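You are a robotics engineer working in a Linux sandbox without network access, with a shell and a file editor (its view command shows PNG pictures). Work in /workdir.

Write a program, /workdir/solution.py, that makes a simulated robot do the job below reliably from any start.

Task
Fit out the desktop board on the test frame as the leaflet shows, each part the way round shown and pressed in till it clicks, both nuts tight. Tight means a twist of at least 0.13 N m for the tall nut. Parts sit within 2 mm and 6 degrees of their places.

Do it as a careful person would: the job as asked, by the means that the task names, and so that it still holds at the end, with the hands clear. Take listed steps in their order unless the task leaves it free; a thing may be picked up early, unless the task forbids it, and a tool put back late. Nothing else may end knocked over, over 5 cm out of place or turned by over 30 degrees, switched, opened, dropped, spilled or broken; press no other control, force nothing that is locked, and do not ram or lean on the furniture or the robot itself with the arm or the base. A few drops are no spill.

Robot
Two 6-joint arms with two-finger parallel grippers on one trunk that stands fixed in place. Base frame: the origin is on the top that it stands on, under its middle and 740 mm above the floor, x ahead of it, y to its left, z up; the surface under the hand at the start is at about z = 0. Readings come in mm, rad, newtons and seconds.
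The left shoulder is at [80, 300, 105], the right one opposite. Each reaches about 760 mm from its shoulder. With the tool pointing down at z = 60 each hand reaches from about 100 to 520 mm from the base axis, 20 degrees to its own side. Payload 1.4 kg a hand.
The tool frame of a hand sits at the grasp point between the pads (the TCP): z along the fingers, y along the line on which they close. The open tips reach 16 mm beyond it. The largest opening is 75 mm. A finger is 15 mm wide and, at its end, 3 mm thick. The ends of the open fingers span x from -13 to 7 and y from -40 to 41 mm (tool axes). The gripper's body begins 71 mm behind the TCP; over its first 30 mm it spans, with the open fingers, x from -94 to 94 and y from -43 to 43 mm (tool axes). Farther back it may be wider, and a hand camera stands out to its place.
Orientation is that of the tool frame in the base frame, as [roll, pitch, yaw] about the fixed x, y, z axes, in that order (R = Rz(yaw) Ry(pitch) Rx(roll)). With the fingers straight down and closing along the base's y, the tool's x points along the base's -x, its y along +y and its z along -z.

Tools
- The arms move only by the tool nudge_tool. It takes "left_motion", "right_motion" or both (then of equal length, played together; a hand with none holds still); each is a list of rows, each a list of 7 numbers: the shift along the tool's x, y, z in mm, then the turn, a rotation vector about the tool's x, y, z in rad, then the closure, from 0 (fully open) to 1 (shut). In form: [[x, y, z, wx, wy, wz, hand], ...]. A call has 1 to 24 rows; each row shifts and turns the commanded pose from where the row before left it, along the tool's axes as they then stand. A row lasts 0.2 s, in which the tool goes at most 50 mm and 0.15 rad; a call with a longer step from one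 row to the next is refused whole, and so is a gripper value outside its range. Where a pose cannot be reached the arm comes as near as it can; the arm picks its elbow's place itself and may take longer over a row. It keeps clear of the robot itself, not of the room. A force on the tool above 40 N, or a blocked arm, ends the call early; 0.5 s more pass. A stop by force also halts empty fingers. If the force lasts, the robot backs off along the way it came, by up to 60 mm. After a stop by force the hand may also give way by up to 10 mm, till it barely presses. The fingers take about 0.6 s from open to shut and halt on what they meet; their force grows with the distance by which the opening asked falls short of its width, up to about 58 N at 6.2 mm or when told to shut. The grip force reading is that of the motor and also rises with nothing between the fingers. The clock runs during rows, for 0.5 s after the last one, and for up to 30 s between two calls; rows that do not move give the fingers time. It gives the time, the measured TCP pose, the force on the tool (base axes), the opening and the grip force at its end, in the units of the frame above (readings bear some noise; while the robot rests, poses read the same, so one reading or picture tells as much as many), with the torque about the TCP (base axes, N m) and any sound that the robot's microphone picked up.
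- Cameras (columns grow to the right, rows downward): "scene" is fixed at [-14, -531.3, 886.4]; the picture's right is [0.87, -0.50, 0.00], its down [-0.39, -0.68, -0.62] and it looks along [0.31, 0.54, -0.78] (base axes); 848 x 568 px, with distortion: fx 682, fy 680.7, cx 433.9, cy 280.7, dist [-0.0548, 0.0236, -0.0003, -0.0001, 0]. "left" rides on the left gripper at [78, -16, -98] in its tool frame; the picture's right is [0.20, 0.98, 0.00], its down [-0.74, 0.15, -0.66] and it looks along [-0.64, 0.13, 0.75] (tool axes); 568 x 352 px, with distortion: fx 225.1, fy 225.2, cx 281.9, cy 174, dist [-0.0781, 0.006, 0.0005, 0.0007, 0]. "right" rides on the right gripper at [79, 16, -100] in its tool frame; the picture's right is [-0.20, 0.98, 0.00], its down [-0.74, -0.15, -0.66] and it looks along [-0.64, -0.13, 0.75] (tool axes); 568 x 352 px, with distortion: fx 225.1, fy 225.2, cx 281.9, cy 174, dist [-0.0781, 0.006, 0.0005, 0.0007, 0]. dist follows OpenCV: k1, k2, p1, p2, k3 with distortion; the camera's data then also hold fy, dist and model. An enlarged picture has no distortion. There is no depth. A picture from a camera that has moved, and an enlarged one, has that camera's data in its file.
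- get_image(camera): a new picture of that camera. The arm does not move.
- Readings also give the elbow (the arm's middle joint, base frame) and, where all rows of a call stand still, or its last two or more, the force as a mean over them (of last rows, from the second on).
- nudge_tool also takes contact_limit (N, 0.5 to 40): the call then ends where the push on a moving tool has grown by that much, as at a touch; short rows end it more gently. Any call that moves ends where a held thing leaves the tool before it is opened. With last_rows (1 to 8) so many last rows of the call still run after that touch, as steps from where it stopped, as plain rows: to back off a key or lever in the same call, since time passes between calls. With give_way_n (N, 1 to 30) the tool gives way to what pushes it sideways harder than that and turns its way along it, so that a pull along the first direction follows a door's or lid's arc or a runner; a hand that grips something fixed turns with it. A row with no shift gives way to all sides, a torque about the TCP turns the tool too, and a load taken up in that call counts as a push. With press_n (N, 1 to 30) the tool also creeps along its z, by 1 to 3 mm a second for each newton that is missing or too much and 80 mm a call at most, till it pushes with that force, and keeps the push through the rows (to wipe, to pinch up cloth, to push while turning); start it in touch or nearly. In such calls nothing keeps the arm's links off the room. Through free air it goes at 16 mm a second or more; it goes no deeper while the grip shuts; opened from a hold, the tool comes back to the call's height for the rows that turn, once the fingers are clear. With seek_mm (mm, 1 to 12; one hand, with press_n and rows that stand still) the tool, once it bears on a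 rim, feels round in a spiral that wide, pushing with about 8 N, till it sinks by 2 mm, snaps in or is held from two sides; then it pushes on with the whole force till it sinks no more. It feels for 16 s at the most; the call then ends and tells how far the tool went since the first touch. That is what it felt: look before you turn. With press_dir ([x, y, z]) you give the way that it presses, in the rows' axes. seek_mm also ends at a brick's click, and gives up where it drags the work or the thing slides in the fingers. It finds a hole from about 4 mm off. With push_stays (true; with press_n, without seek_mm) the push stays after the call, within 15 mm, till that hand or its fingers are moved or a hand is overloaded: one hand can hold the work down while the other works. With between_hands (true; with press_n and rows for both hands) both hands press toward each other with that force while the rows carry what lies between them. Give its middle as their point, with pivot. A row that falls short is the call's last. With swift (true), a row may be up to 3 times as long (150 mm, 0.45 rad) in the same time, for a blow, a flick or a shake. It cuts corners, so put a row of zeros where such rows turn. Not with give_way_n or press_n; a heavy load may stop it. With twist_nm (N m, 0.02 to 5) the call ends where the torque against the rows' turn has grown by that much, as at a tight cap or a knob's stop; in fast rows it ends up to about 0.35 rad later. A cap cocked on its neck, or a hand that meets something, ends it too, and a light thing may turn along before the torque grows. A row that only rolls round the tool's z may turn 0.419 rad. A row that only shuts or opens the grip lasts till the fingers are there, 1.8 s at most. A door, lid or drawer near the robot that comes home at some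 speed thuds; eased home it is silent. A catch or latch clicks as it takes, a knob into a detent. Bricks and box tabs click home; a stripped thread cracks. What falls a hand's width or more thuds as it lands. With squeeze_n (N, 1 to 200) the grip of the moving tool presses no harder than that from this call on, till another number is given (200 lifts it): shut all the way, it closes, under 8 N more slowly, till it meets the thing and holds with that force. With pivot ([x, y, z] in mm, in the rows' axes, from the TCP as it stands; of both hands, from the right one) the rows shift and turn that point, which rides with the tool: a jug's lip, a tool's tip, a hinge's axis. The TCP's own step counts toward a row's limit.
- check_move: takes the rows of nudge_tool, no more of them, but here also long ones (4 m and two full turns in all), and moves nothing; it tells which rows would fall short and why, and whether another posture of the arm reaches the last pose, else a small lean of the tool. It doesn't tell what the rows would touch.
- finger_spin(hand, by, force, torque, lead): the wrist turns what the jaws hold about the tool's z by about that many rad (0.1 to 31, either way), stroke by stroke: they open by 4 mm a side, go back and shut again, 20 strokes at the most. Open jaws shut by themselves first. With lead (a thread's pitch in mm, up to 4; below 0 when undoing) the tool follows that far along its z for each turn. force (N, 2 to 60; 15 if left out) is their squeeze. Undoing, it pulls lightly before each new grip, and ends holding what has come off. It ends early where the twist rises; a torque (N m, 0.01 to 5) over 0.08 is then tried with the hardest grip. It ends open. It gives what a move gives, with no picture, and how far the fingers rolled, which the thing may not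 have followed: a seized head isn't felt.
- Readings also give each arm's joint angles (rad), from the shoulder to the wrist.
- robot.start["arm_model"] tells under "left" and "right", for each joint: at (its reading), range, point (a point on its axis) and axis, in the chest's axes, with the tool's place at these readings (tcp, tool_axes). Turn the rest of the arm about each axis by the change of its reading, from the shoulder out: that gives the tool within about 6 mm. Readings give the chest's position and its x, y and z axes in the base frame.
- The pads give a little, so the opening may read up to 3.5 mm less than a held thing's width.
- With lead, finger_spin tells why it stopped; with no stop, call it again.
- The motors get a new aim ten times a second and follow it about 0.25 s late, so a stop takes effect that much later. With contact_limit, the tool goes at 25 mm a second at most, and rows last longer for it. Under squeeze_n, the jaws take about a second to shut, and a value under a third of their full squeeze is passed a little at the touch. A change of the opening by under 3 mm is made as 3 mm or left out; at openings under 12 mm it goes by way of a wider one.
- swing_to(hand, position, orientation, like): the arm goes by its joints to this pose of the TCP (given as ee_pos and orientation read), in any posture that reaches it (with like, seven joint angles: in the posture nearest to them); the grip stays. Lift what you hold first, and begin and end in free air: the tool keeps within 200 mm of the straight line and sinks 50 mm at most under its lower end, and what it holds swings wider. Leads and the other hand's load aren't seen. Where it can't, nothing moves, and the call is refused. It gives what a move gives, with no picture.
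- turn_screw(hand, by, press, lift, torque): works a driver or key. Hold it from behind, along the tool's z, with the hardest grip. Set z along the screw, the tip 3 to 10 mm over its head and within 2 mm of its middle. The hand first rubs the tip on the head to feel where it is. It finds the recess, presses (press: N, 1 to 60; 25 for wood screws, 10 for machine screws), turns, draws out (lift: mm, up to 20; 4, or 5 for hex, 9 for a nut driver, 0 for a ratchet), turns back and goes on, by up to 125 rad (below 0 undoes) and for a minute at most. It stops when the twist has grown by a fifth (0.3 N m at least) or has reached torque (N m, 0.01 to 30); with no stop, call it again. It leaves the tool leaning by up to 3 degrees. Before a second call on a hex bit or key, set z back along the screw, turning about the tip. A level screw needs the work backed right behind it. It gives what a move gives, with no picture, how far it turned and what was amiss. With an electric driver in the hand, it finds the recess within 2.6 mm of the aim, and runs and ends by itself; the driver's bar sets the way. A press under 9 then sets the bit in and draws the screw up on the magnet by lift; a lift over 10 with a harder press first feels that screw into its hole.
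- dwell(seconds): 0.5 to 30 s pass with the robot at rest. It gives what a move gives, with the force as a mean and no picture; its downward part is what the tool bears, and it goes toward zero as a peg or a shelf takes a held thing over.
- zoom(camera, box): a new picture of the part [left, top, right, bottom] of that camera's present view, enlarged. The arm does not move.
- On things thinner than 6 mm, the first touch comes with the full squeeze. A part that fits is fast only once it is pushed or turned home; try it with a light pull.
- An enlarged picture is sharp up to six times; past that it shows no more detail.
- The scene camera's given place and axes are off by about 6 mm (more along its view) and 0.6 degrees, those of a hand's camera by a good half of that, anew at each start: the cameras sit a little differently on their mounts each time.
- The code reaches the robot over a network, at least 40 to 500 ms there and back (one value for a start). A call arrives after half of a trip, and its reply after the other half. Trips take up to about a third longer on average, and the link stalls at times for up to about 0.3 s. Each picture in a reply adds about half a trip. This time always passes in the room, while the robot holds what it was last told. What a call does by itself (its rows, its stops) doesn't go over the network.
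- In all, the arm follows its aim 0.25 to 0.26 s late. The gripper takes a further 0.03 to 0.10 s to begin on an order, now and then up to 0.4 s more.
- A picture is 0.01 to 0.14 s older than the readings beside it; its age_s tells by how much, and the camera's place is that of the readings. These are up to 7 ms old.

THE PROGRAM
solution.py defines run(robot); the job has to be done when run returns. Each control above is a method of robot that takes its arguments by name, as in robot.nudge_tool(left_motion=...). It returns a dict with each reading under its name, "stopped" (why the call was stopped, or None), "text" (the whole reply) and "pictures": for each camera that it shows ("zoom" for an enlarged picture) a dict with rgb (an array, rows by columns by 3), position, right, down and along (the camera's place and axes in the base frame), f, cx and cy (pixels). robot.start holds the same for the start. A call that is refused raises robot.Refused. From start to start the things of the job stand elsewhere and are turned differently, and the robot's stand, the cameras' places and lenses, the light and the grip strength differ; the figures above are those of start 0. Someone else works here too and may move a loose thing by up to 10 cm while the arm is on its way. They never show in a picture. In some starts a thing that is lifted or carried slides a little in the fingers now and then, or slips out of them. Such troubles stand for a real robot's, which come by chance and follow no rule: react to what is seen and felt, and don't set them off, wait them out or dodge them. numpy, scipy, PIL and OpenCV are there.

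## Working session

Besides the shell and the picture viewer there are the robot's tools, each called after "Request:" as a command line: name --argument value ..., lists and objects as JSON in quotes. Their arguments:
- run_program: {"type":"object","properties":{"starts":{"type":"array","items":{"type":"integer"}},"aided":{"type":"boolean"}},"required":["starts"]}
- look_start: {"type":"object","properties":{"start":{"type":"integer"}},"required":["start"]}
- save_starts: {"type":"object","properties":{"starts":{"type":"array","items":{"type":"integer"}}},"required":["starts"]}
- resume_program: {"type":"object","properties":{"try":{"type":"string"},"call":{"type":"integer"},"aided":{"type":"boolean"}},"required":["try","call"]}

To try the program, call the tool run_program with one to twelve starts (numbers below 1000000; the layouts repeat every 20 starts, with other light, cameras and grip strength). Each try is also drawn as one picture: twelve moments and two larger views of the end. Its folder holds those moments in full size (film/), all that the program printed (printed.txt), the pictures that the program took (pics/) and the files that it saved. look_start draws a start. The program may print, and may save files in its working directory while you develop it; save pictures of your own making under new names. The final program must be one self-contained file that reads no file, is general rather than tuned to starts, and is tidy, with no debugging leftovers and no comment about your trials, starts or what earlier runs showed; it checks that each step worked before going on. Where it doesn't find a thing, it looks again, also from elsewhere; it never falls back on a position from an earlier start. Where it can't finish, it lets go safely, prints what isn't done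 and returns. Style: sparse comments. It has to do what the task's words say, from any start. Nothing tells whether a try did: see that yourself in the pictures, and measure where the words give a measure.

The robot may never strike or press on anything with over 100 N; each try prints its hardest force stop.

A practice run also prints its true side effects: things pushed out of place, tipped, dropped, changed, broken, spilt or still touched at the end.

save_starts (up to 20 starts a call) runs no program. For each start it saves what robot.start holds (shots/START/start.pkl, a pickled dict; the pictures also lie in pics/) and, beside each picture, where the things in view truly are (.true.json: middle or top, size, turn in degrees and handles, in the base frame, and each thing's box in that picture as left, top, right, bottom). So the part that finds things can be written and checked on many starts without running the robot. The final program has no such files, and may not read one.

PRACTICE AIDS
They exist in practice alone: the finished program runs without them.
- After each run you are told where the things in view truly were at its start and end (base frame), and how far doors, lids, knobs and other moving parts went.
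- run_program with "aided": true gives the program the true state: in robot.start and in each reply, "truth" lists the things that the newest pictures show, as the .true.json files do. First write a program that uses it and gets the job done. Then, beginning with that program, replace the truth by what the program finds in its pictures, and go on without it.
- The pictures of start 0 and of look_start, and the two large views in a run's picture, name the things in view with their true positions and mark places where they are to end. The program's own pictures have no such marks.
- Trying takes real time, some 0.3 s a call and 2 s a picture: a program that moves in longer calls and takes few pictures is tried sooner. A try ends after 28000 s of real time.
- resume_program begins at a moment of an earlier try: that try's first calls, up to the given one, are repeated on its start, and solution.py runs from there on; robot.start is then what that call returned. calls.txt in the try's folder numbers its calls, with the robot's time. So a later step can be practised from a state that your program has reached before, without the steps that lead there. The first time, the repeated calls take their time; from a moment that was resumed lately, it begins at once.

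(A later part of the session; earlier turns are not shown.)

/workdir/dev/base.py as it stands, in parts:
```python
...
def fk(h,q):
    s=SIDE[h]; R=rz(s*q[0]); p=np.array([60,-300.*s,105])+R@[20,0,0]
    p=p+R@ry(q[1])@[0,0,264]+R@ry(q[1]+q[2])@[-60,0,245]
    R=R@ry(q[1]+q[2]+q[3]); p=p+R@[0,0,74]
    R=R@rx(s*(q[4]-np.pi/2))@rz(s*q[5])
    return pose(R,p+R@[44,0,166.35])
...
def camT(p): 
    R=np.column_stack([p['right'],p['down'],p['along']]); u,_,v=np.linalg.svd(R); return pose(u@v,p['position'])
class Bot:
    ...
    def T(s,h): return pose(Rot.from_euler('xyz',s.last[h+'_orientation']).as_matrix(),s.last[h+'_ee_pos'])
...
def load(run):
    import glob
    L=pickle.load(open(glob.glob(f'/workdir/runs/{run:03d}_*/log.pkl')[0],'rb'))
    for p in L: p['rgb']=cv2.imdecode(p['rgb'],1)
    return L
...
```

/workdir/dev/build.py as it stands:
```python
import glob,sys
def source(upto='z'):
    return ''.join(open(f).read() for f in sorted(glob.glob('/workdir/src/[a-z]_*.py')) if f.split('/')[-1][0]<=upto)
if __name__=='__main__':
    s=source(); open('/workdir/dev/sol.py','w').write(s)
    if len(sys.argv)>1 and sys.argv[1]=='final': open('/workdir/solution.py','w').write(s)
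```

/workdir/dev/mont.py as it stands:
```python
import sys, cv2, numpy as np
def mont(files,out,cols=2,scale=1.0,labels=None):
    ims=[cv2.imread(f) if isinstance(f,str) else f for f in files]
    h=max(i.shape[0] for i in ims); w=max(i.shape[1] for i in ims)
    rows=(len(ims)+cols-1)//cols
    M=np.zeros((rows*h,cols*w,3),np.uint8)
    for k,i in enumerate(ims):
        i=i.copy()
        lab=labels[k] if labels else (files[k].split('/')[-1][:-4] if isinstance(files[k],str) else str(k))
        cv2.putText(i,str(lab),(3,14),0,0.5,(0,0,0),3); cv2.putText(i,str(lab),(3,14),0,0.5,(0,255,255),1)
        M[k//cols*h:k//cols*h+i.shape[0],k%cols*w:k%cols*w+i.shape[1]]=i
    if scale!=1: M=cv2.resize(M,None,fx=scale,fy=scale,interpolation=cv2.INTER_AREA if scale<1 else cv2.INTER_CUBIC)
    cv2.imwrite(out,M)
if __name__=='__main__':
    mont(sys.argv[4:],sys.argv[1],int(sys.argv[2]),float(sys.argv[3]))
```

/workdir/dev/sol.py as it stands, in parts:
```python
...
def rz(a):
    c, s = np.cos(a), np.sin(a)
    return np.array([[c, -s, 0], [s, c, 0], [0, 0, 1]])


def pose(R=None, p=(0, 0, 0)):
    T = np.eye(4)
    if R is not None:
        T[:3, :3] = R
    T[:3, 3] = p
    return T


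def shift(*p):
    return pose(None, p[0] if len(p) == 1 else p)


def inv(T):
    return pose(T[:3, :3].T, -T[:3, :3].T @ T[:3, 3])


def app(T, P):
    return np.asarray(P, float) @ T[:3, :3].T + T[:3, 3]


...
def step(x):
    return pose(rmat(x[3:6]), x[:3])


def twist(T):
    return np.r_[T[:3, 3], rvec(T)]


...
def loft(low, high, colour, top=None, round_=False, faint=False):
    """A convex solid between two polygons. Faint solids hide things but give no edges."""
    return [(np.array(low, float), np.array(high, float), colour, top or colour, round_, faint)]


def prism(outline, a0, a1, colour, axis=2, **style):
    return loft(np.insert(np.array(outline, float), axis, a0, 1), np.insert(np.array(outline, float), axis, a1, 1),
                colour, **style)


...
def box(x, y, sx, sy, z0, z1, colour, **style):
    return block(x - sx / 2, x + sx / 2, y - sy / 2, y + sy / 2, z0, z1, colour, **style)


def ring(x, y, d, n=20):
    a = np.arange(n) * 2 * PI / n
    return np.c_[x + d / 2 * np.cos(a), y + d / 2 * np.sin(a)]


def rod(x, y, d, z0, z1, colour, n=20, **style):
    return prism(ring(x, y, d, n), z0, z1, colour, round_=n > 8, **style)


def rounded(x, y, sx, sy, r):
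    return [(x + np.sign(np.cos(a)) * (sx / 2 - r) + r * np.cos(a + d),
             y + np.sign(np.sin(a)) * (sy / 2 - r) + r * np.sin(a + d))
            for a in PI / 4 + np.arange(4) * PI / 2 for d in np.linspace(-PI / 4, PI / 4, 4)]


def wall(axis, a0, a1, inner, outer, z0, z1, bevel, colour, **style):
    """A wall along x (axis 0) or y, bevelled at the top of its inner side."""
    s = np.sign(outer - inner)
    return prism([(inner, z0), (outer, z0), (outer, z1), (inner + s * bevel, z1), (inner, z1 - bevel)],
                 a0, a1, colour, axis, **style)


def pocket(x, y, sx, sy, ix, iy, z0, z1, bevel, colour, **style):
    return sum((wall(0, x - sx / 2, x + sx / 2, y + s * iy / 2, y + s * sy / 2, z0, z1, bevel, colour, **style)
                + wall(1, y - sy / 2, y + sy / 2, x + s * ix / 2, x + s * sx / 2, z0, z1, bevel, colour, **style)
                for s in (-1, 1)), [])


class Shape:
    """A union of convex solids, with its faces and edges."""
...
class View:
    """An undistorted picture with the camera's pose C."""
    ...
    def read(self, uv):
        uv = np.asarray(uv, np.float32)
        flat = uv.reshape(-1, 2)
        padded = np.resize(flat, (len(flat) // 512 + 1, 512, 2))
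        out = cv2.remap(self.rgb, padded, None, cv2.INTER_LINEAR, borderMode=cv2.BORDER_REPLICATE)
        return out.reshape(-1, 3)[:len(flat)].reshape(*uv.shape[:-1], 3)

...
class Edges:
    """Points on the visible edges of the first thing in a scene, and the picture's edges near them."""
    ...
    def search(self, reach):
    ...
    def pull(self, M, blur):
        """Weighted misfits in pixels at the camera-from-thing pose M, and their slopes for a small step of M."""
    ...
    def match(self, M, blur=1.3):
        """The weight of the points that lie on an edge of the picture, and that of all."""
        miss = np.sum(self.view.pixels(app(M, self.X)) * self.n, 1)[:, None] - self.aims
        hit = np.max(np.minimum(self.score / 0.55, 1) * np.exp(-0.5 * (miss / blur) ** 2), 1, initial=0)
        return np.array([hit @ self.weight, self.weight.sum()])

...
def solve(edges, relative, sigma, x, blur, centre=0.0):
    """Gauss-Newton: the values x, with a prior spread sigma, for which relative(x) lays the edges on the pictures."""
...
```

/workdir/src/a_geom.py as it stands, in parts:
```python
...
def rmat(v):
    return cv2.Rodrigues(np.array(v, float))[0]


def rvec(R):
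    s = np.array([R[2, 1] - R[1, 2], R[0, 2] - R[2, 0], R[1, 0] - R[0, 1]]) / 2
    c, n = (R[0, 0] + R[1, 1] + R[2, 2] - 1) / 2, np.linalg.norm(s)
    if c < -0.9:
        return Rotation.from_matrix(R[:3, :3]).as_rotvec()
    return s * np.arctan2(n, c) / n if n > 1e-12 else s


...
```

```bash
cd /workdir; cat > dev/cad.py <<'EOF'
import sys,json,os; sys.path.insert(0,'/workdir/dev')
from sol import *
PF='/workdir/dev/params.json'
PAR=json.load(open(PF)) if os.path.exists(PF) else {}
USED=[]
def P(pre,**k):
    out=[]
    for n,v in k.items():
        n=pre+'.'+n; PAR.setdefault(n,float(v)); USED.append(n); out.append(PAR[n])
    return out
BLUE=(.27,.43,.66); WHITE=(.9,.88,.85); CREAM=(.88,.85,.72); ORANGE=(.9,.6,.2); DARK=(.24,.24,.25); BLACK=(.12,.12,.12); GOLD=(.88,.72,.35)
GREY=(.62,.62,.63); STEEL=(.75,.73,.7); SLATE=(.47,.46,.46); MAT=(.45,.64,.51); PINK=(.9,.68,.72); RED=(.85,.28,.24); GREEN=(.33,.58,.36); YELLOW=(.95,.75,.2); TABLE=(.48,.47,.44); BROWN=(.4,.3,.22)
def board():
    S=prism(rounded(0,0,170,200,3),-1.6,0,BLUE)
    a,b,z,r=P('tray',sx=200,sy=236,z=-9.6,r=8); S+=prism(rounded(0,0,a,b,r),-21.6,z,GREY)
    x,y,a,h,g,gx=P('cpu',x=8,y=-17.5,s=45,h=3,gold=31,gx=0); S+=box(x,y,a,a,0,h,DARK)+box(x+gx,y,g,g,h,h+.05,GOLD)
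    i,l,t,bv=P('cpu',inner=38.4,l=12,top=6,bev=1)
    for u in(-1,1):
        for v in(-1,1):
            S+=wall(0,x+u*(a/2-l),x+u*a/2,y+v*i/2,y+v*a/2,h,t,bv,DARK)+wall(1,y+v*(a/2-l),y+v*a/2,x+u*i/2,x+u*a/2,h,t,bv,DARK)
    a,b,c=P('tri',x=-21.8,y=12.2,l=9); S+=prism([(a,b),(a+c,b),(a,b-c)],0,.05,ORANGE)
    d,w,h,t,sd=P('stud',d=39.3,w=7,h=8,top=20.4,dia=3.8)
    for s in(-1,1): S+=rod(x,y+s*d,w,0,h,STEEL,faint=True)+rod(x,y+s*d,sd,h,t-1.2,STEEL)+loft(np.insert(ring(x,y+s*d,sd,12),2,t-1.2,1),np.insert(ring(x,y+s*d,2.2,12),2,t,1),STEEL,round_=True)
    x1,x2,y,w,i,h,l,tl,th,tw,bv,tb=P('mem',x1=-45.6,x2=-70.6,y=-19,w=7.5,i=1.8,h=6,l=134,tl=6,th=16,tw=7.5,bev=1,tb=2)
    for x in(x1,x2):
        for s in(-1,1):
            S+=wall(1,y-l/2,y+l/2,x+s*i/2,x+s*w/2,0,h,bv,WHITE)+wall(0,x-tw/2,x+tw/2,y+s*l/2,y+s*(l/2+tl),0,th,tb,CREAM)
        S+=box(x,y,i,l,0,1,DARK,faint=True)
    for n,v,c in(('x16',(7.5,66.2,90,7.8,86,2,10,1),ORANGE),('x1',(37,92,28.3,7.4,24.5,2,10,1),WHITE),('beep',(68.5,26,8,14,4.4,9.4,8,1),CREAM),
                 ('usb',(68.3,-37,9,16,5,12.4,13,1),(.5,.55,.6)),('pow',(30.8,-89.4,57,14,52,9.5,11,1),WHITE)):
        x,y,a,b,i,j,h,bv=P(n,**dict(zip('x y sx sy ix iy h bev'.split(),v))); S+=pocket(x,y,a,b,i,j,0,h,bv,c)+box(x,y,i,j,0,2,DARK,faint=True)
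    x,y,a,h=P('chipset',x=-52.3,y=81.7,s=21.5,h=5); S+=box(x,y,a,a,0,h,WHITE)
    x,y,d,a,h=P('choke',x=44.3,y=6.2,d=10,s=8,h=5)
    for k in range(6): S+=box(x,y-k*d,a,a,0,h,SLATE)
    d,h=P('cap',d=6.4,h=9)
    for k,c in enumerate([(50.5,43.3),(40.5,43.3),(70.8,-6),(55.6,-67.2),(45.7,-67.2)]): S+=rod(*P(f'cap{k}',x=c[0],y=c[1]),d,0,h,(.5,.58,.7),12,top=WHITE)
    a,h=P('chip',s=7,h=1)
    for k,c in enumerate([(52.7,17),(27.8,41.3),(-70,85),(70,78.7)]): S+=box(*P(f'chip{k}',x=c[0],y=c[1]),a,a,0,h,DARK)
    x,y,d,h=P('screw',x=80,y=95,d=5.5,h=1)
    for u in(-1,1):
        for v in(-1,1): S+=rod(u*x,v*y,d,0,h,STEEL,12)
    x,y,a,b=P('mark',x=30.8,y=-79.9,sx=10,sy=3); S+=box(x,y,a,b,0,.05,ORANGE)
    return S
exec(open('/workdir/dev/cad2.py').read()) if os.path.exists('/workdir/dev/cad2.py') else None
def draw(view,scene,scale=1,which=None,C=None):
    im=cv2.resize(np.ascontiguousarray((view.rgb[...,::-1]*255).astype(np.uint8)),None,fx=scale,fy=scale,interpolation=cv2.INTER_CUBIC)
    for k in (range(len(scene)) if which is None else which):
        e=Edges(view,[scene[k]]+scene[:k]+scene[k+1:],spacing=4/scale,most=4000)
        for u in e.uv: cv2.circle(im,tuple(np.round(((u+.5)*scale-.5)).astype(int)),0,(255,0,255) if k%2==0 else (0,255,255),-1)
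    return im
def bundle(bodies,cams,pairs,blurs,cam_sig=(3,.02),par_sig=1.0,verbose=True,fixed=()):
    """bodies: name->[builder,T,sigma6,T0]; cams: key->[C,C0]; pairs: (view,camkey,body,[occluder bodies])"""
    init=dict(PAR)
    for blur in blurs:
        shp={};dV={};names=[]
        for f in {b[0] for b in bodies.values()}:
            USED.clear(); shp[f]=Shape(f()); dV[f]={}
            for n in list(dict.fromkeys(USED)):
                init.setdefault(n,PAR[n])
                if n in fixed: continue
                PAR[n]+=1e-3; dV[f][n]=(np.vstack([np.vstack(s[:2]) for s in f()])-shp[f].V)/1e-3; PAR[n]-=1e-3
                if n not in names: names.append(n)
        ix={n:i for i,n in enumerate(names)}; m=len(names)
        for k in [('c',k) for k in cams]+[('b',k) for k in bodies]: ix[k]=m; m+=6
        H=np.zeros((m,m)); g=np.zeros(m); tot=np.zeros(2)
        for n in names: H[ix[n],ix[n]]=1/par_sig**2; g[ix[n]]=(PAR[n]-init[n])/par_sig**2
        for k,c in cams.items():
            i=ix['c',k]; s=np.repeat(c[2] if len(c)>2 else cam_sig,3); H[i:i+6,i:i+6]+=np.diag(1/s**2); g[i:i+6]+=twist(inv(c[1])@c[0])/s**2
        for k,b in bodies.items():
            i=ix['b',k]; s=np.array(b[2],float); H[i:i+6,i:i+6]+=np.diag(1/s**2); g[i:i+6]+=twist(inv(b[3])@b[1])/s**2
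        for v,ck,bk,occ in pairs:
            v.C=cams[ck][0]; f,T=bodies[bk][:2]
            e=Edges(v,[(shp[f],T)]+[(shp[bodies[o][0]],bodies[o][1]) if isinstance(o,str) else o for o in occ if o is not bk],spacing=4,most=1500)
            if len(e.X)<10: continue
            px=max(blur*e.scale,.9); e.search(2.5*px); M=inv(v.C)@T
            miss,w,J=e.pull(M,px); w=w/(1.2+.6*px)**2; tot+=e.match(M)
            gc=J[:,:3]@M[:3,:3].T; Jc=-np.c_[gc,np.cross(app(M,e.X),gc)]
            Jp=[np.sum(J[:,:3]*(d[e.ends[:,0]]*(1-e.t[:,None])+d[e.ends[:,1]]*e.t[:,None]),1) for d in dV[f].values()]
            A=np.column_stack([J,Jc]+Jp); I=np.r_[ix['b',bk]+np.arange(6),ix['c',ck]+np.arange(6),[ix[n] for n in dV[f]]].astype(int)
            H[np.ix_(I,I)]+=A.T@(A*w[:,None]); g[I]+=A.T@(miss*w)
        d=-np.linalg.solve(H,g)*1.4
        for n in names: PAR[n]+=float(np.clip(d[ix[n]],-1.5*blur,1.5*blur))
        for k,c in cams.items(): c[0]=c[0]@step(d[ix['c',k]:][:6])
        for k,b in bodies.items(): b[1]=b[1]@step(d[ix['b',k]:][:6])
        if verbose: print(blur,round(tot[0]/tot[1],3),end='; ',flush=True)
    sd=np.sqrt(np.diag(np.linalg.inv(H))); last=None
    for n in names:
        a,b=n.split('.')
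        if a!=last: print('\n'+a,end=': '); last=a
        print(f'{b}={PAR[n]:.2f}'+('?' if sd[ix[n]]>.15 else ''),end=' ')
    print()
def save(): json.dump(PAR,open(PF,'w'),indent=0)
EOF
cat > dev/fit_board.py <<'EOF'
import sys; sys.path.insert(0,'/workdir/dev')
import base
from cad import *
from mont import mont
import pickle
L4=base.load(4); V=pickle.load(open('dev/V4.pkl','rb'))
B=shift(355,0,29.6); cams={}; pairs=[]
G=shift(355,0,29.6)@pose(rz(-.003))@shift(-352,-.7,-22)
for v in V:
    C=G@v['C']; C[:3,3]=(C[:3,3]-B[:3,3])*.991+B[:3,3]; cams[4,v['i']]=[C,C.copy()]; pairs.append((View(L4[v['i']],C),(4,v['i']),'board',[]))
bodies={'board':[board,B,[1e-3]*3+[1e-5]*3,B]}
bundle(bodies,cams,pairs,[1.2,1,.8,.8,.6,.6,.4,.4,.3,.3,.2,.2]); save()
pickle.dump(cams,open('dev/cams4.pkl','wb'))
mont([draw(pairs[k][0],[(Shape(board()),B)],1.5) for k in (8,12,20,24)],'/tmp/a.png',2)
EOF
time python3 dev/fit_board.py
```

```text
1.2 0.571; 1 0.745; 0.8 0.759; 0.8 0.769; 0.6 0.771; 0.6 0.776; 0.4 0.776; 0.4 0.779; 0.3 0.779; 0.3 0.78; 0.2 0.78; 0.2 0.781; 
tray: sx=199.16 sy=234.14 z=-10.87 r=7.43? 
cpu: x=7.67 y=-17.80 s=43.52 h=4.10 gold=30.98 gx=0.09 inner=37.89 l=11.86 top=6.32 bev=2.36 
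tri: x=-22.18 y=12.02 l=9.30 
stud: d=39.69 w=7.00? h=8.98? top=20.01 dia=3.81 
mem: x1=-45.95 x2=-70.88 y=-19.41 w=7.09 i=1.60 h=6.42 l=135.67 tl=4.70 th=16.67 tw=6.89 bev=0.11 tb=-0.02 
x16: x=7.83 y=65.44 sx=89.16 sy=7.17 ix=87.59 iy=1.89 h=9.66 bev=1.04 
x1: x=37.81 y=91.25 sx=29.39 sy=7.14 ix=24.49? iy=1.85 h=9.57 bev=0.95 
beep: x=67.81 y=24.90 sx=8.34 sy=14.36 ix=4.72 iy=10.80? h=9.11 bev=1.86 
usb: x=67.60 y=-37.65 sx=8.66 sy=15.84 ix=5.39 iy=12.74? h=12.72 bev=1.59 
pow: x=29.82 y=-89.28 sx=55.87 sy=14.03 ix=50.99 iy=9.15 h=10.45 bev=0.17 
chipset: x=-51.98 y=83.30 s=21.78 h=4.27 
choke: x=43.64 y=5.87 d=9.92 s=7.40 h=5.67 
cap: d=6.29 h=7.58 
cap0: x=51.70 y=43.63 
cap1: x=41.68 y=43.61 
cap2: x=71.64 y=-6.02 
cap3: x=55.69 y=-67.50 
cap4: x=45.74 y=-67.52 
chip: s=7.36 h=0.33 
chip0: x=52.98 y=16.83 
chip1: x=28.34 y=41.30 
chip2: x=-69.64 y=85.58 
chip3: x=70.45 y=78.44 
screw: x=79.89 y=95.19 d=5.02 h=0.61 
mark: x=29.89? y=-79.81 sx=10.20? sy=3.00? 
real	0m15.615s
user	0m28.289s
sys	0m0.152s
```

View /tmp/a.png

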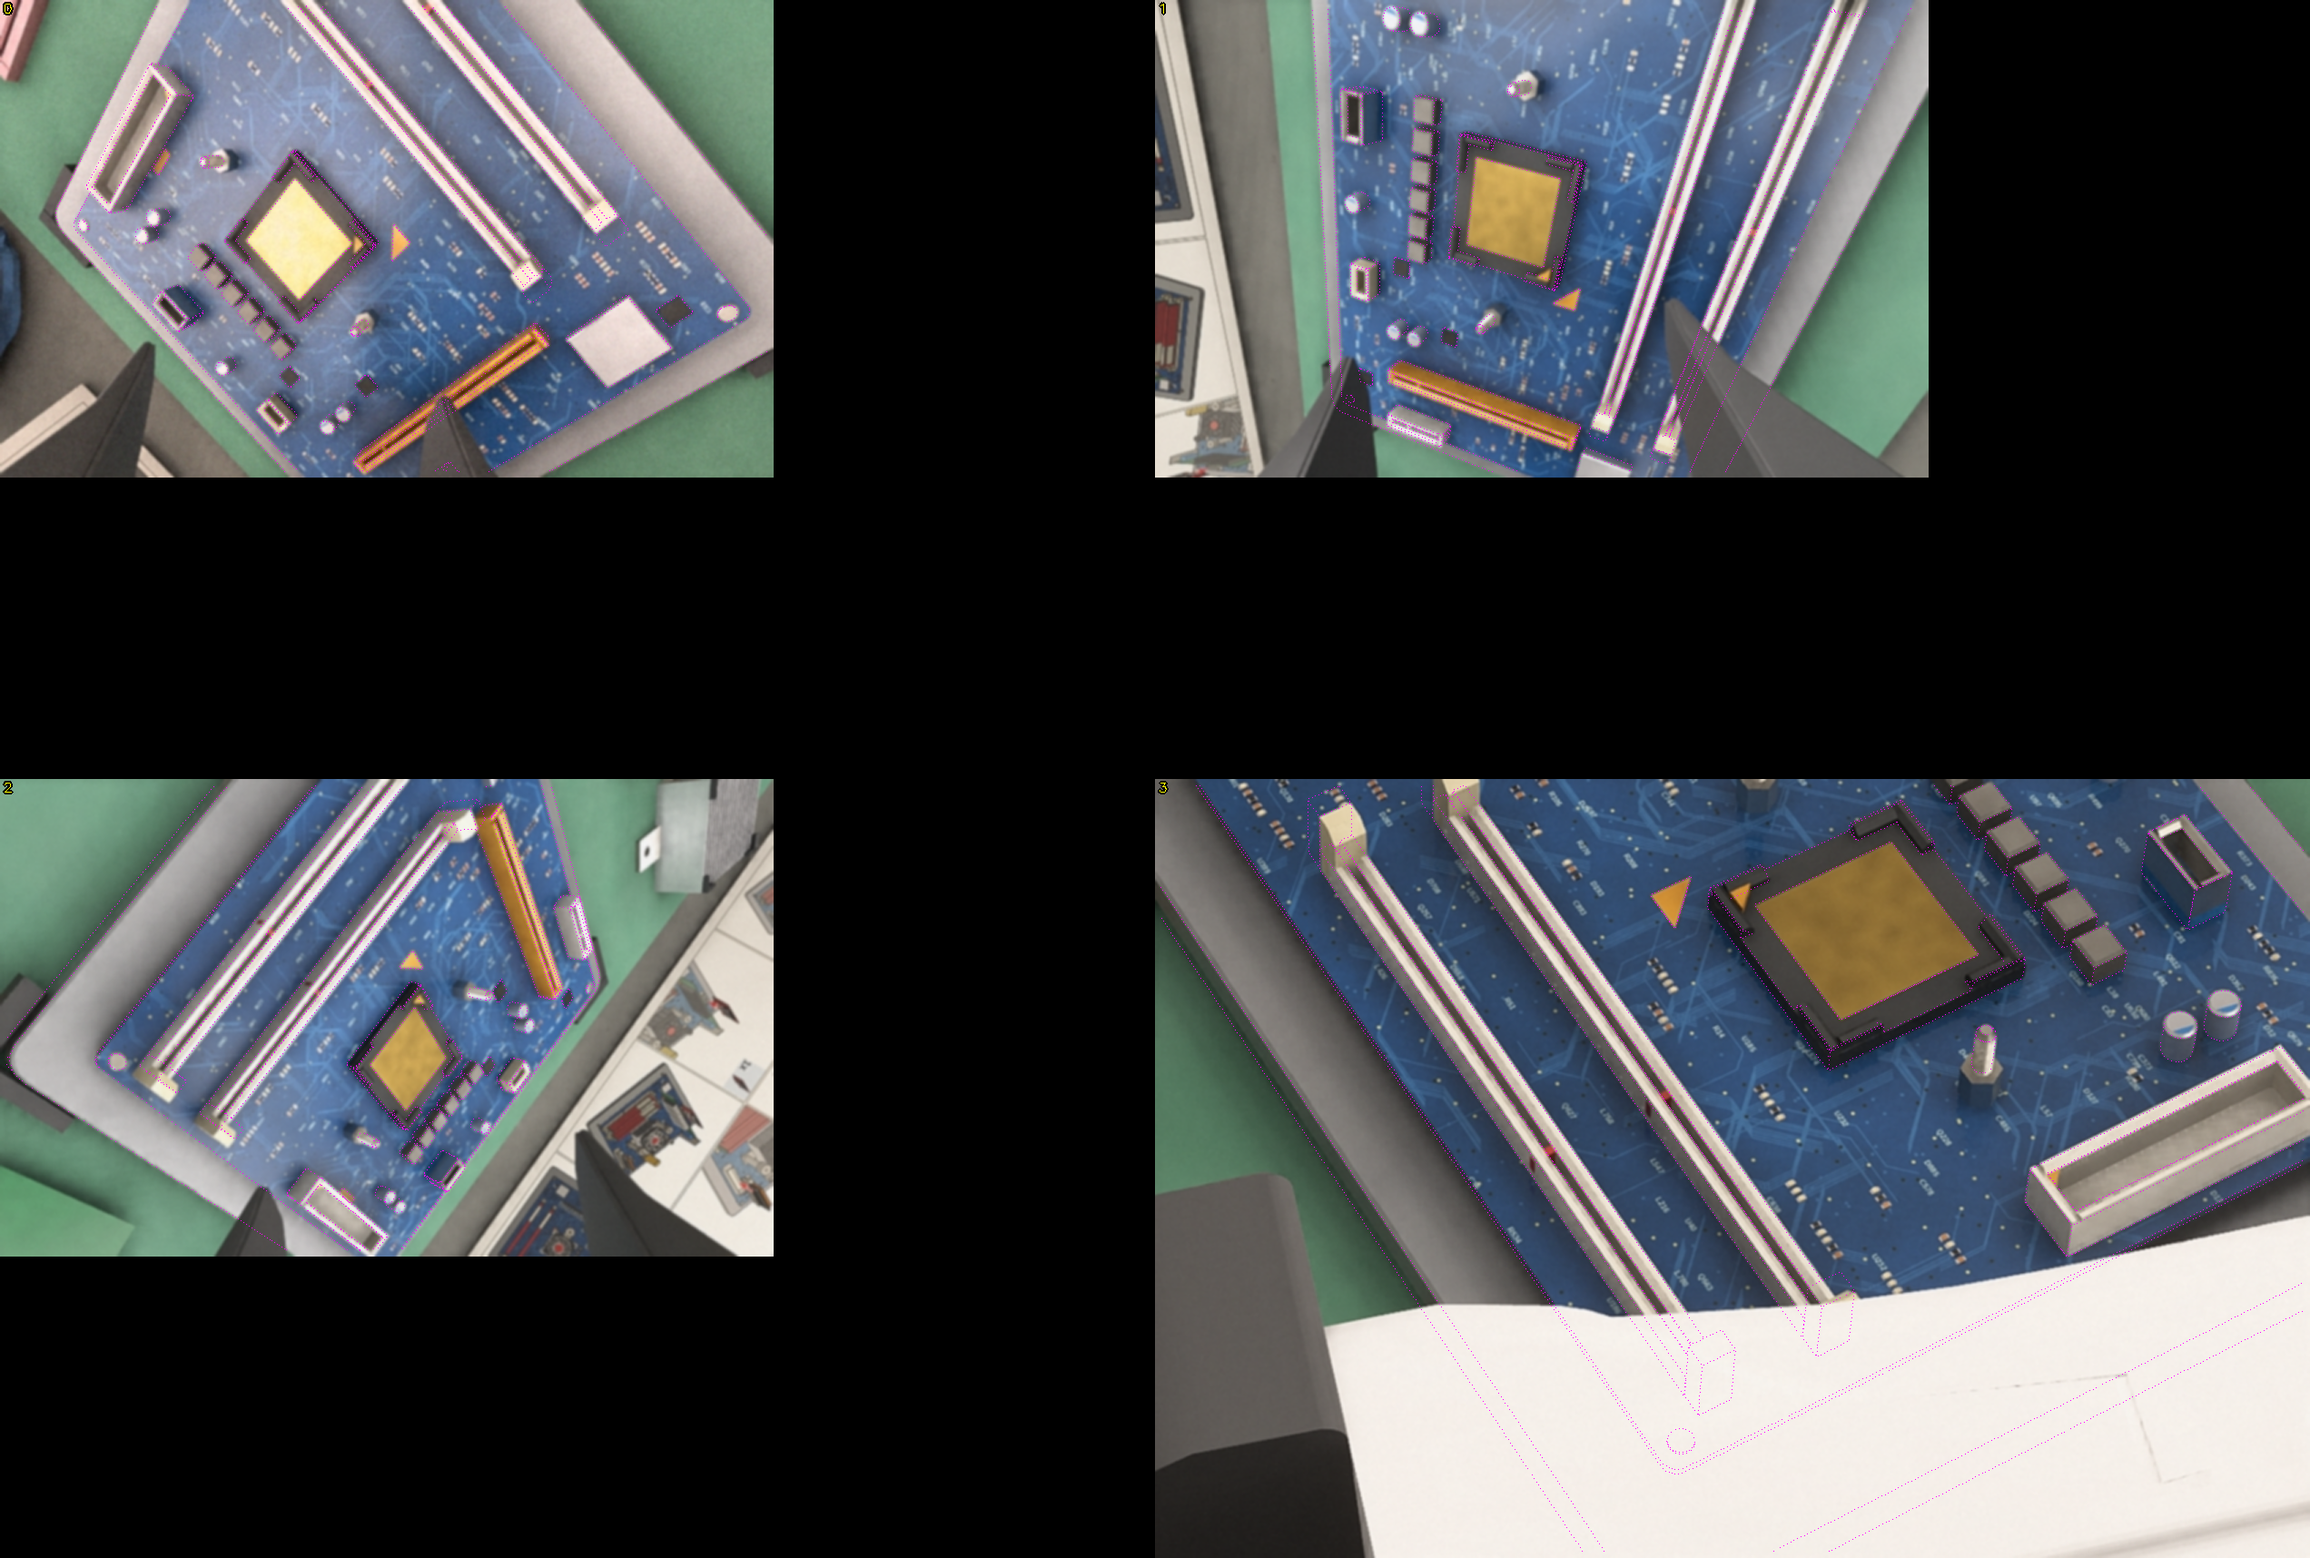

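```bash
cd /workdir
cat > dev/fit_board2.py <<'EOF'
import sys; sys.path.insert(0,'/workdir/dev')
import base
from cad import *
from mont import mont
import pickle
from scipy.optimize import least_squares
L4=base.load(4); L5=base.load(5); cams=pickle.load(open('dev/cams4.pkl','rb')); B=shift(355,0,29.6)
def calib(items,h):
    Q=[p['q'][h] for p,C in items]; M=inv(base.fk(h,Q[0]))@base.camT(items[0][0])
    M=np.mean([inv(base.fk(h,q))@base.camT(p) for q,(p,C) in zip(Q,items)],0); M=pose(rmat(rvec(M)),M[:3,3])
    model=lambda x,q:step(x[12:18]*[3,3,3,.005,.005,.005])@base.fk(h,q+x[:6]*.03)@M@step(x[6:12]*[4,4,4,.006,.006,.006])
    def f(x): return np.r_[np.concatenate([twist(inv(C)@model(x,q))/[.4,.4,.4,.002,.002,.002] for q,(p,C) in zip(Q,items)]),x]
    r=least_squares(f,np.zeros(18),loss='soft_l1'); x=r.x
    print(h,'off',np.degrees(x[:6]*.03),'cam',x[6:9]*4,'base',x[12:15]*3,np.degrees(x[15:]*.005),'rms',np.sqrt((r.fun[:-18].reshape(-1,6)**2).mean(0))*[.4,.4,.4,.115,.115,.115])
    return lambda q:model(x,q)
if __name__=='__main__':
    for k,v in {'cpu.x':8,'cpu.y':-18,'stud.d':40,'mem.x1':-46,'x16.y':66,'x1.y':92,'beep.x':68,'usb.x':68,'pow.y':-90,'chipset.y':84,'mem.y':-20.5,'mem.l':134,'mem.tl':5,'mem.th':15,'mem.tb':2,'mem.bev':1,'pow.bev':1,'cpu.bev':1.2,'beep.bev':1,'usb.bev':1,'x16.ix':86,'x1.ix':26}.items(): PAR[k]=v
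    for c in cams.values(): c[0][:3,3]=(c[0][:3,3]-B[:3,3])*1.006+B[:3,3]; c[1]=c[0].copy()
    pairs=[(View(L4[k[1]],c[0]),k,'board',[]) for k,c in cams.items()]
    K={h:calib([(L4[k[1]],c[0]) for k,c in cams.items() if L4[k[1]]['cam']==h],h) for h in base.SIDE}
    S=Shape(board())
    for i,p in enumerate(L5):
        t=p['tag'].split('.'); h=p['cam']
        if t[0][-1]!='0' or 'dist' in p: continue
        key=(5,t[0]+'.'+t[1])
        if key not in cams:
            v=View(p,K[h](p['q'][h])); C0=v.C
            for bl in (1.5,.8,.4):
                e=Edges(v,[(S,B)]).search(2.5*bl*v.f/170); C=v.C
                x,_=solve([e],lambda x:inv(C@step(x))@B,[2,2,2,.01,.01,.01],np.zeros(6),[bl,bl,bl*.7]); v.C=C@step(x)
            m=e.match(inv(v.C)@B); print(key,twist(inv(C0)@v.C)[:3],round(m[0]/m[1],2),end=' '); cams[key]=[v.C,v.C.copy()]
        pairs.append((View(p,cams[key][0]),key,'board',[]))
    bodies={'board':[board,B,[1e-3]*3+[1e-5]*3,B]}
    bundle(bodies,cams,pairs,[.8,.6,.6,.4,.4,.3,.3,.2,.2,.15,.15],fixed=['cpu.x','cpu.y','x16.y','x1.y','beep.x','usb.x','pow.y','chipset.y','mem.x1']); save()
    pickle.dump(cams,open('dev/cams5.pkl','wb'))
    for h in base.SIDE: calib([(L4[k[1]],c[0]) for k,c in cams.items() if k[0]==4 and L4[k[1]]['cam']==h]+[([p for p in L5 if p['tag']==k[1]][0],c[0]) for k,c in cams.items() if k[0]==5 and k[1].startswith(h)],h)
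    S=Shape(board())
    mont([draw(View(L5[i],cams[5,L5[i]['tag'][:-2]][0]),[(S,B)],1) for i in (21,22,29,124,138,139)],'/tmp/a.png',3)
EOF
sed -i "s/S=prism(rounded(0,0,170,200,3),-1.6,0,BLUE)/S=prism(rounded(0,0,*P('pcb',sx=170,sy=200),3),-1.6,0,BLUE)/; s/-21.6,z,GREY/P('tray',z0=-17)[0],z,GREY/" dev/cad.py
time python3 dev/fit_board2.py
```

```text
left off [-0.22 -0.14  0.98  1.22  0.02  2.84] cam [  0.42   1.7  -11.95] base [ 7.15  2.98 -4.22] [ 0.71 -0.38 -0.11] rms [0.73 0.45 0.68 0.12 0.19 0.1 ]
right off [-0.28 -0.52 -0.    1.43 -0.09 -0.37] cam [-2.23  4.16  0.67] base [ 3.24 -0.1  -6.19] [-0.72  0.08  0.1 ] rms [0.37 0.55 0.43 0.15 0.14 0.09]Traceback (most recent call last):
  File "/workdir/dev/fit_board2.py", line 30, in <module>
    x,_=solve([e],lambda x:inv(C@step(x))@B,[2,2,2,.01,.01,.01],np.zeros(6),[bl,bl,bl*.7]); v.C=C@step(x)
        ~~~~~^^^^^^^^^^^^^^^^^^^^^^^^^^^^^^^^^^^^^^^^^^^^^^^^^^^^^^^^^^^^^^^^^^^^^^^^^^^^^
  File "/workdir/dev/sol.py", line 353, in solve
    back = inv(M)
  File "/workdir/dev/sol.py", line 43, in inv
    return pose(T[:3, :3].T, -T[:3, :3].T @ T[:3, 3])
                ~^^^^^^^^
IndexError: too many indices for array: array is 1-dimensional, but 2 were indexed

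real	0m2.222s
user	0m2.130s
sys	0m0.262s
```

View /tmp/a.png

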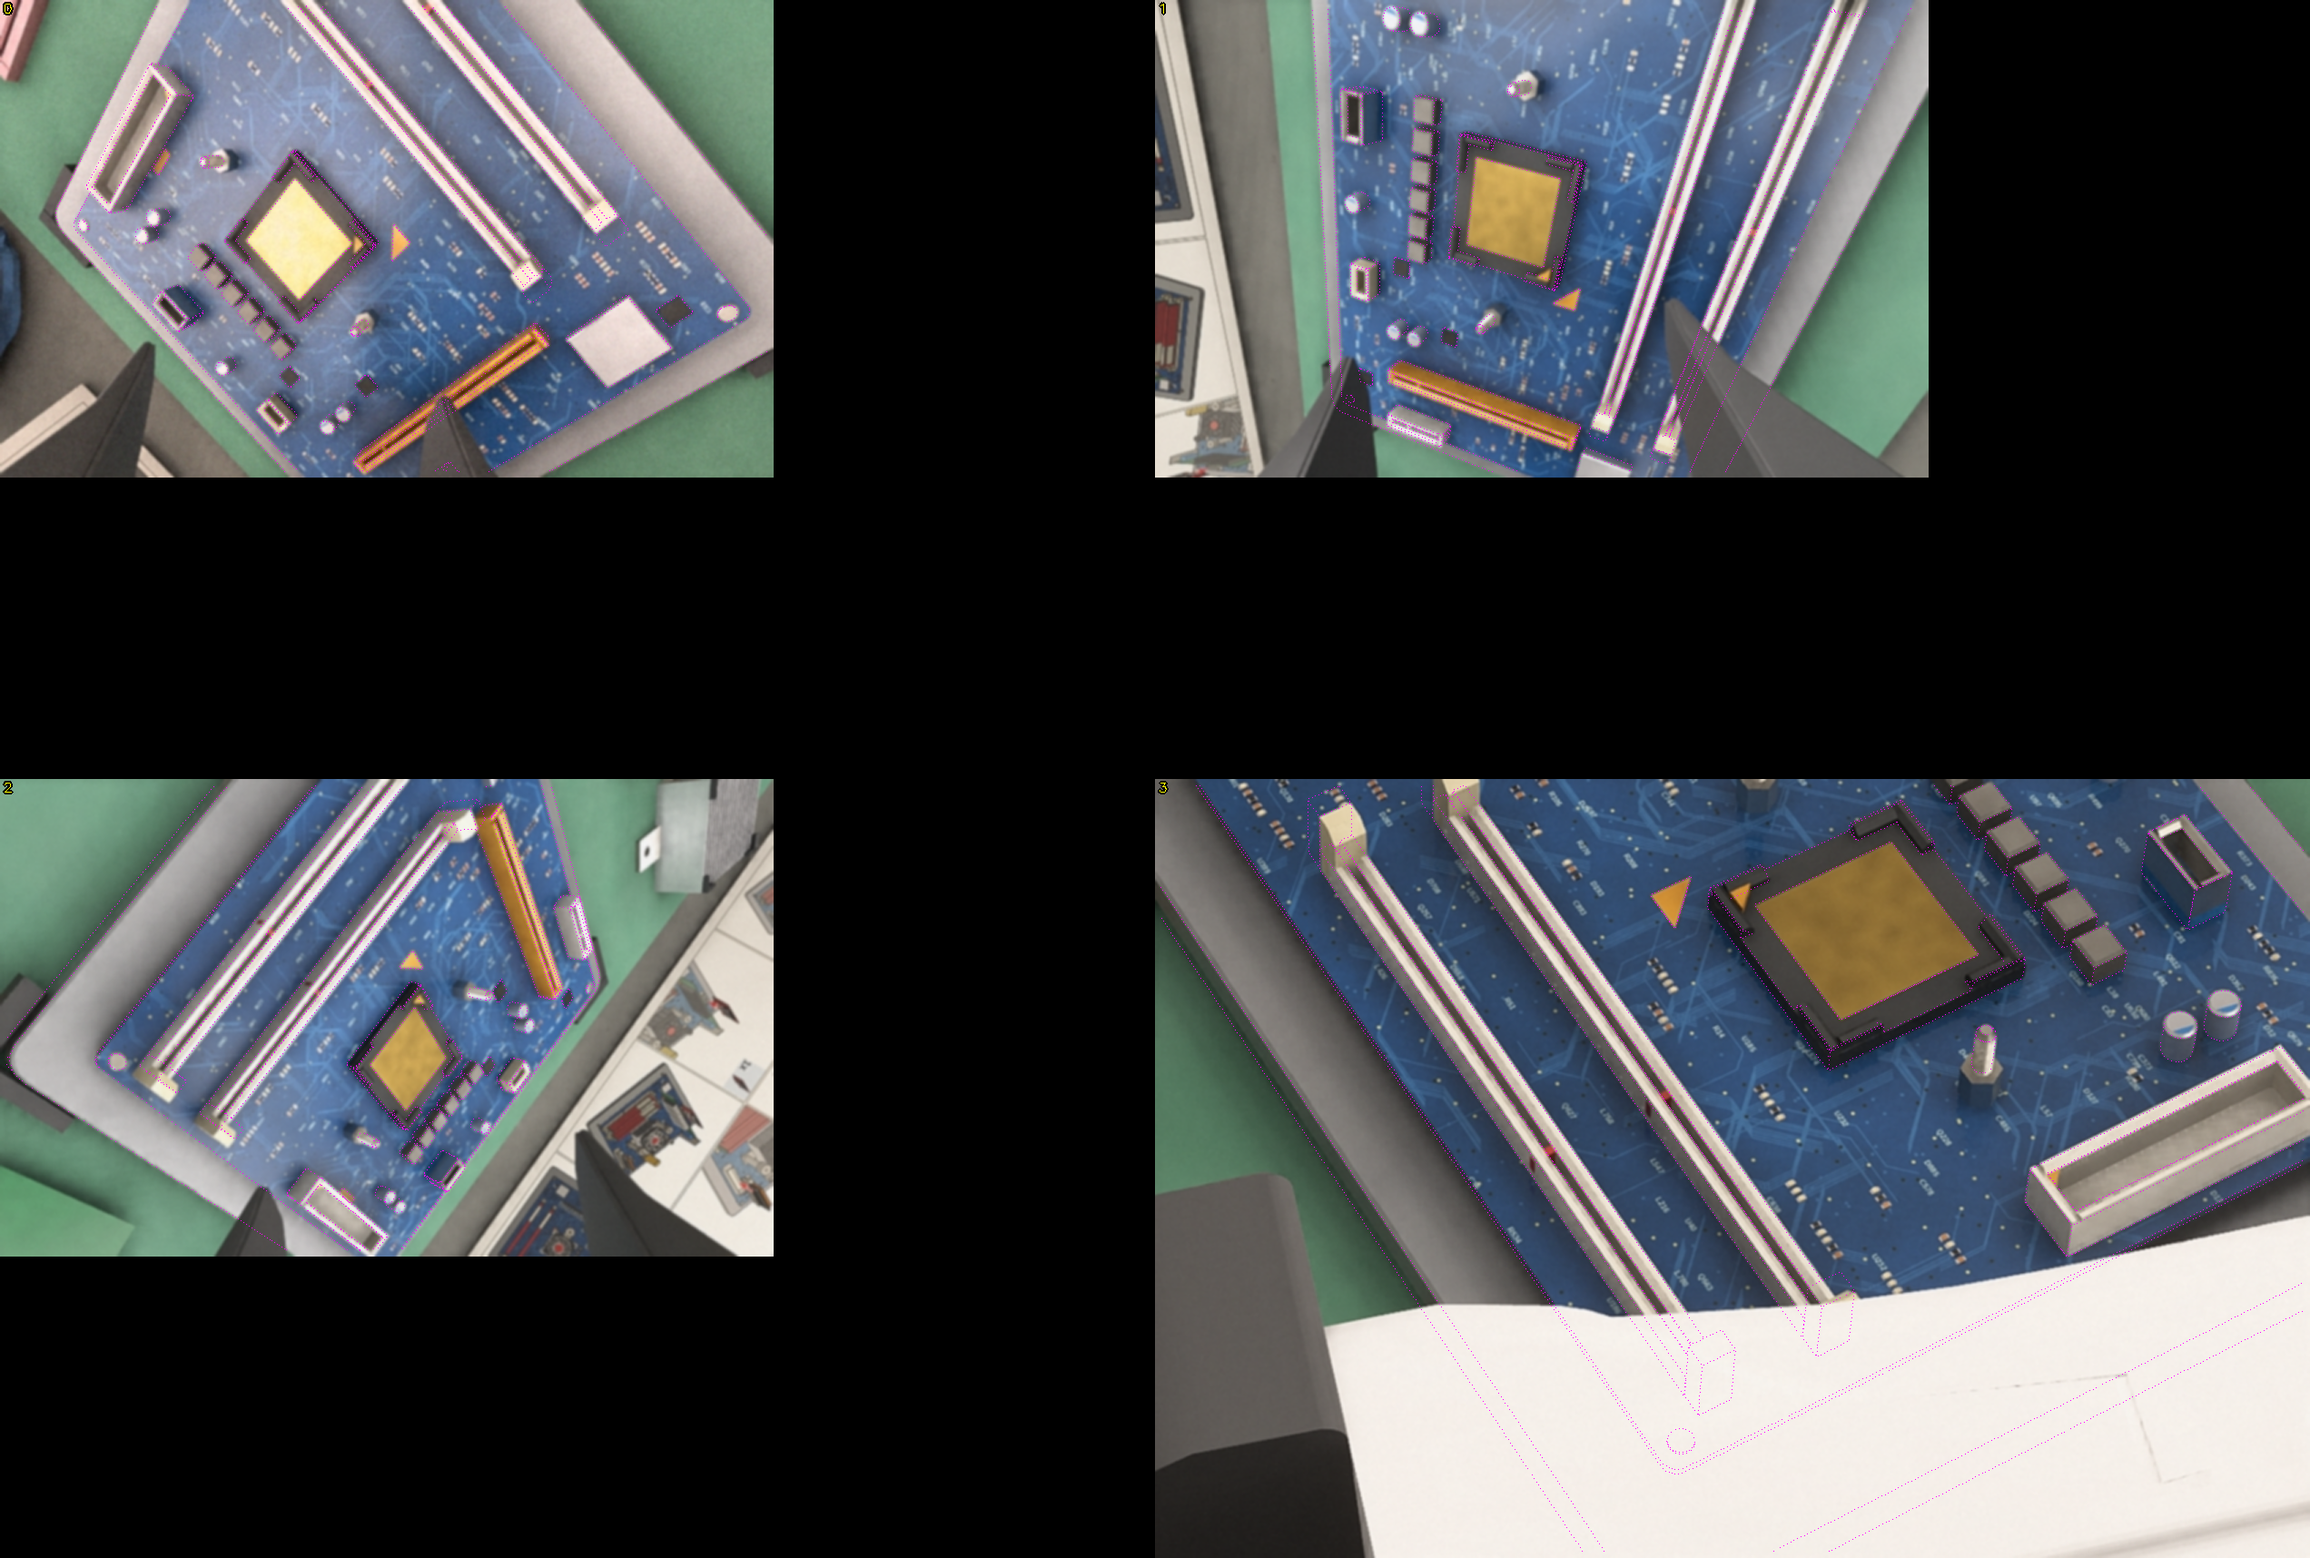

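```bash
cd /workdir; rm -f /tmp/a.png; sed -i 's/lambda x:inv(C@step(x))@B,/lambda x:[inv(C@step(x))@B],/' dev/fit_board2.py; time python3 dev/fit_board2.py
```

```text
left off [-0.22 -0.14  0.98  1.22  0.02  2.84] cam [  0.42   1.7  -11.95] base [ 7.15  2.98 -4.22] [ 0.71 -0.38 -0.11] rms [0.73 0.45 0.68 0.12 0.19 0.1 ]
right off [-0.28 -0.52 -0.    1.43 -0.09 -0.37] cam [-2.23  4.16  0.67] base [ 3.24 -0.1  -6.19] [-0.72  0.08  0.1 ] rms [0.37 0.55 0.43 0.15 0.14 0.09]
(5, 'left0.0') [ 0.49 -0.5   2.27] 0.69 (5, 'left0.1') [-0.72 -1.53  2.24] 0.69 (5, 'left0.2') [-0.38  0.74  2.04] 0.81 (5, 'left0.3') [ 4.36 -2.11  2.82] 0.72 (5, 'left0.4') [0.54 0.78 2.46] 0.83 (5, 'right0.0') [ 0.62 -4.08  0.11] 0.69 (5, 'right0.1') [-0.3  -1.89  1.18] 0.72 (5, 'right0.2') [ 0.67 -1.5   0.32] 0.73 (5, 'right0.3') [-1.32  0.3   2.2 ] 0.79 (5, 'right0.4') [1.48 1.87 1.07] 0.8 0.8 0.594; 0.6 0.727; 0.6 0.761; 0.4 0.764; 0.4 0.784; 0.3 0.791; 0.3 0.798; 0.2 0.8; 0.2 0.803; 0.15 0.805; 0.15 0.808; 
pcb: sx=170.04 sy=202.07 
tray: sx=199.77 sy=235.92 z=-10.71 r=7.37 z0=-18.18 
cpu: s=43.75 h=4.05 gold=31.06 gx=0.01 inner=38.04 l=11.81 top=6.57 bev=1.20 
tri: x=-22.01 y=12.02 l=9.19 
stud: d=40.01 w=7.00? h=9.08 top=19.84 dia=3.97 
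mem: x2=-70.99 y=-24.00 w=7.02 i=1.75 h=7.45 l=133.45 tl=6.13 th=17.09 tw=6.90 bev=1.21 tb=2.71 
x16: x=8.03 sx=89.44 sy=7.16 ix=87.30 iy=1.95 h=9.63 bev=1.18 
x1: x=38.04 sx=29.50 sy=7.16 ix=24.44 iy=1.94 h=9.60 bev=1.21 
beep: y=25.00 sx=8.56 sy=14.49 ix=5.29 iy=11.19 h=9.08 bev=1.64 
usb: y=-37.96 sx=8.58 sy=16.02 ix=5.71 iy=13.09 h=12.48 bev=1.46 
pow: x=29.99 sx=55.96 sy=14.00 ix=51.31 iy=9.36 h=11.06 bev=1.14 
chipset: x=-51.96 s=22.00 h=4.45 
choke: x=43.98 y=5.99 d=10.00 s=7.59 h=5.52 
cap: d=6.49 h=7.54 
cap0: x=51.98 y=43.98 
cap1: x=42.00 y=44.02 
cap2: x=72.01 y=-5.98 
cap3: x=56.00 y=-68.01 
cap4: x=45.99 y=-68.01 
chip: s=7.13 h=0.77 
chip0: x=53.23 y=16.94 
chip1: x=28.56 y=41.58 
chip2: x=-69.76 y=86.31 
chip3: x=70.72 y=79.06 
screw: x=80.06 y=96.03 d=5.34 h=0.58 
mark: x=30.02 y=-80.53 sx=10.10 sy=3.08 
left off [ 0.    0.25  0.5   1.45 -0.22  3.07] cam [  0.52   0.87 -11.05] base [ 8.08  5.56 -3.59] [ 0.61 -0.44 -0.12] rms [0.44 0.45 0.61 0.08 0.21 0.11]
right off [-0.27 -0.4   0.06  1.27 -0.35 -0.35] cam [-1.91  4.18  1.02] base [ 3.94 -1.26 -5.02] [-0.55  0.12  0.1 ] rms [0.29 0.44 0.43 0.13 0.15 0.09]
real	0m37.972s
user	1m9.872s
sys	0m0.447s
```

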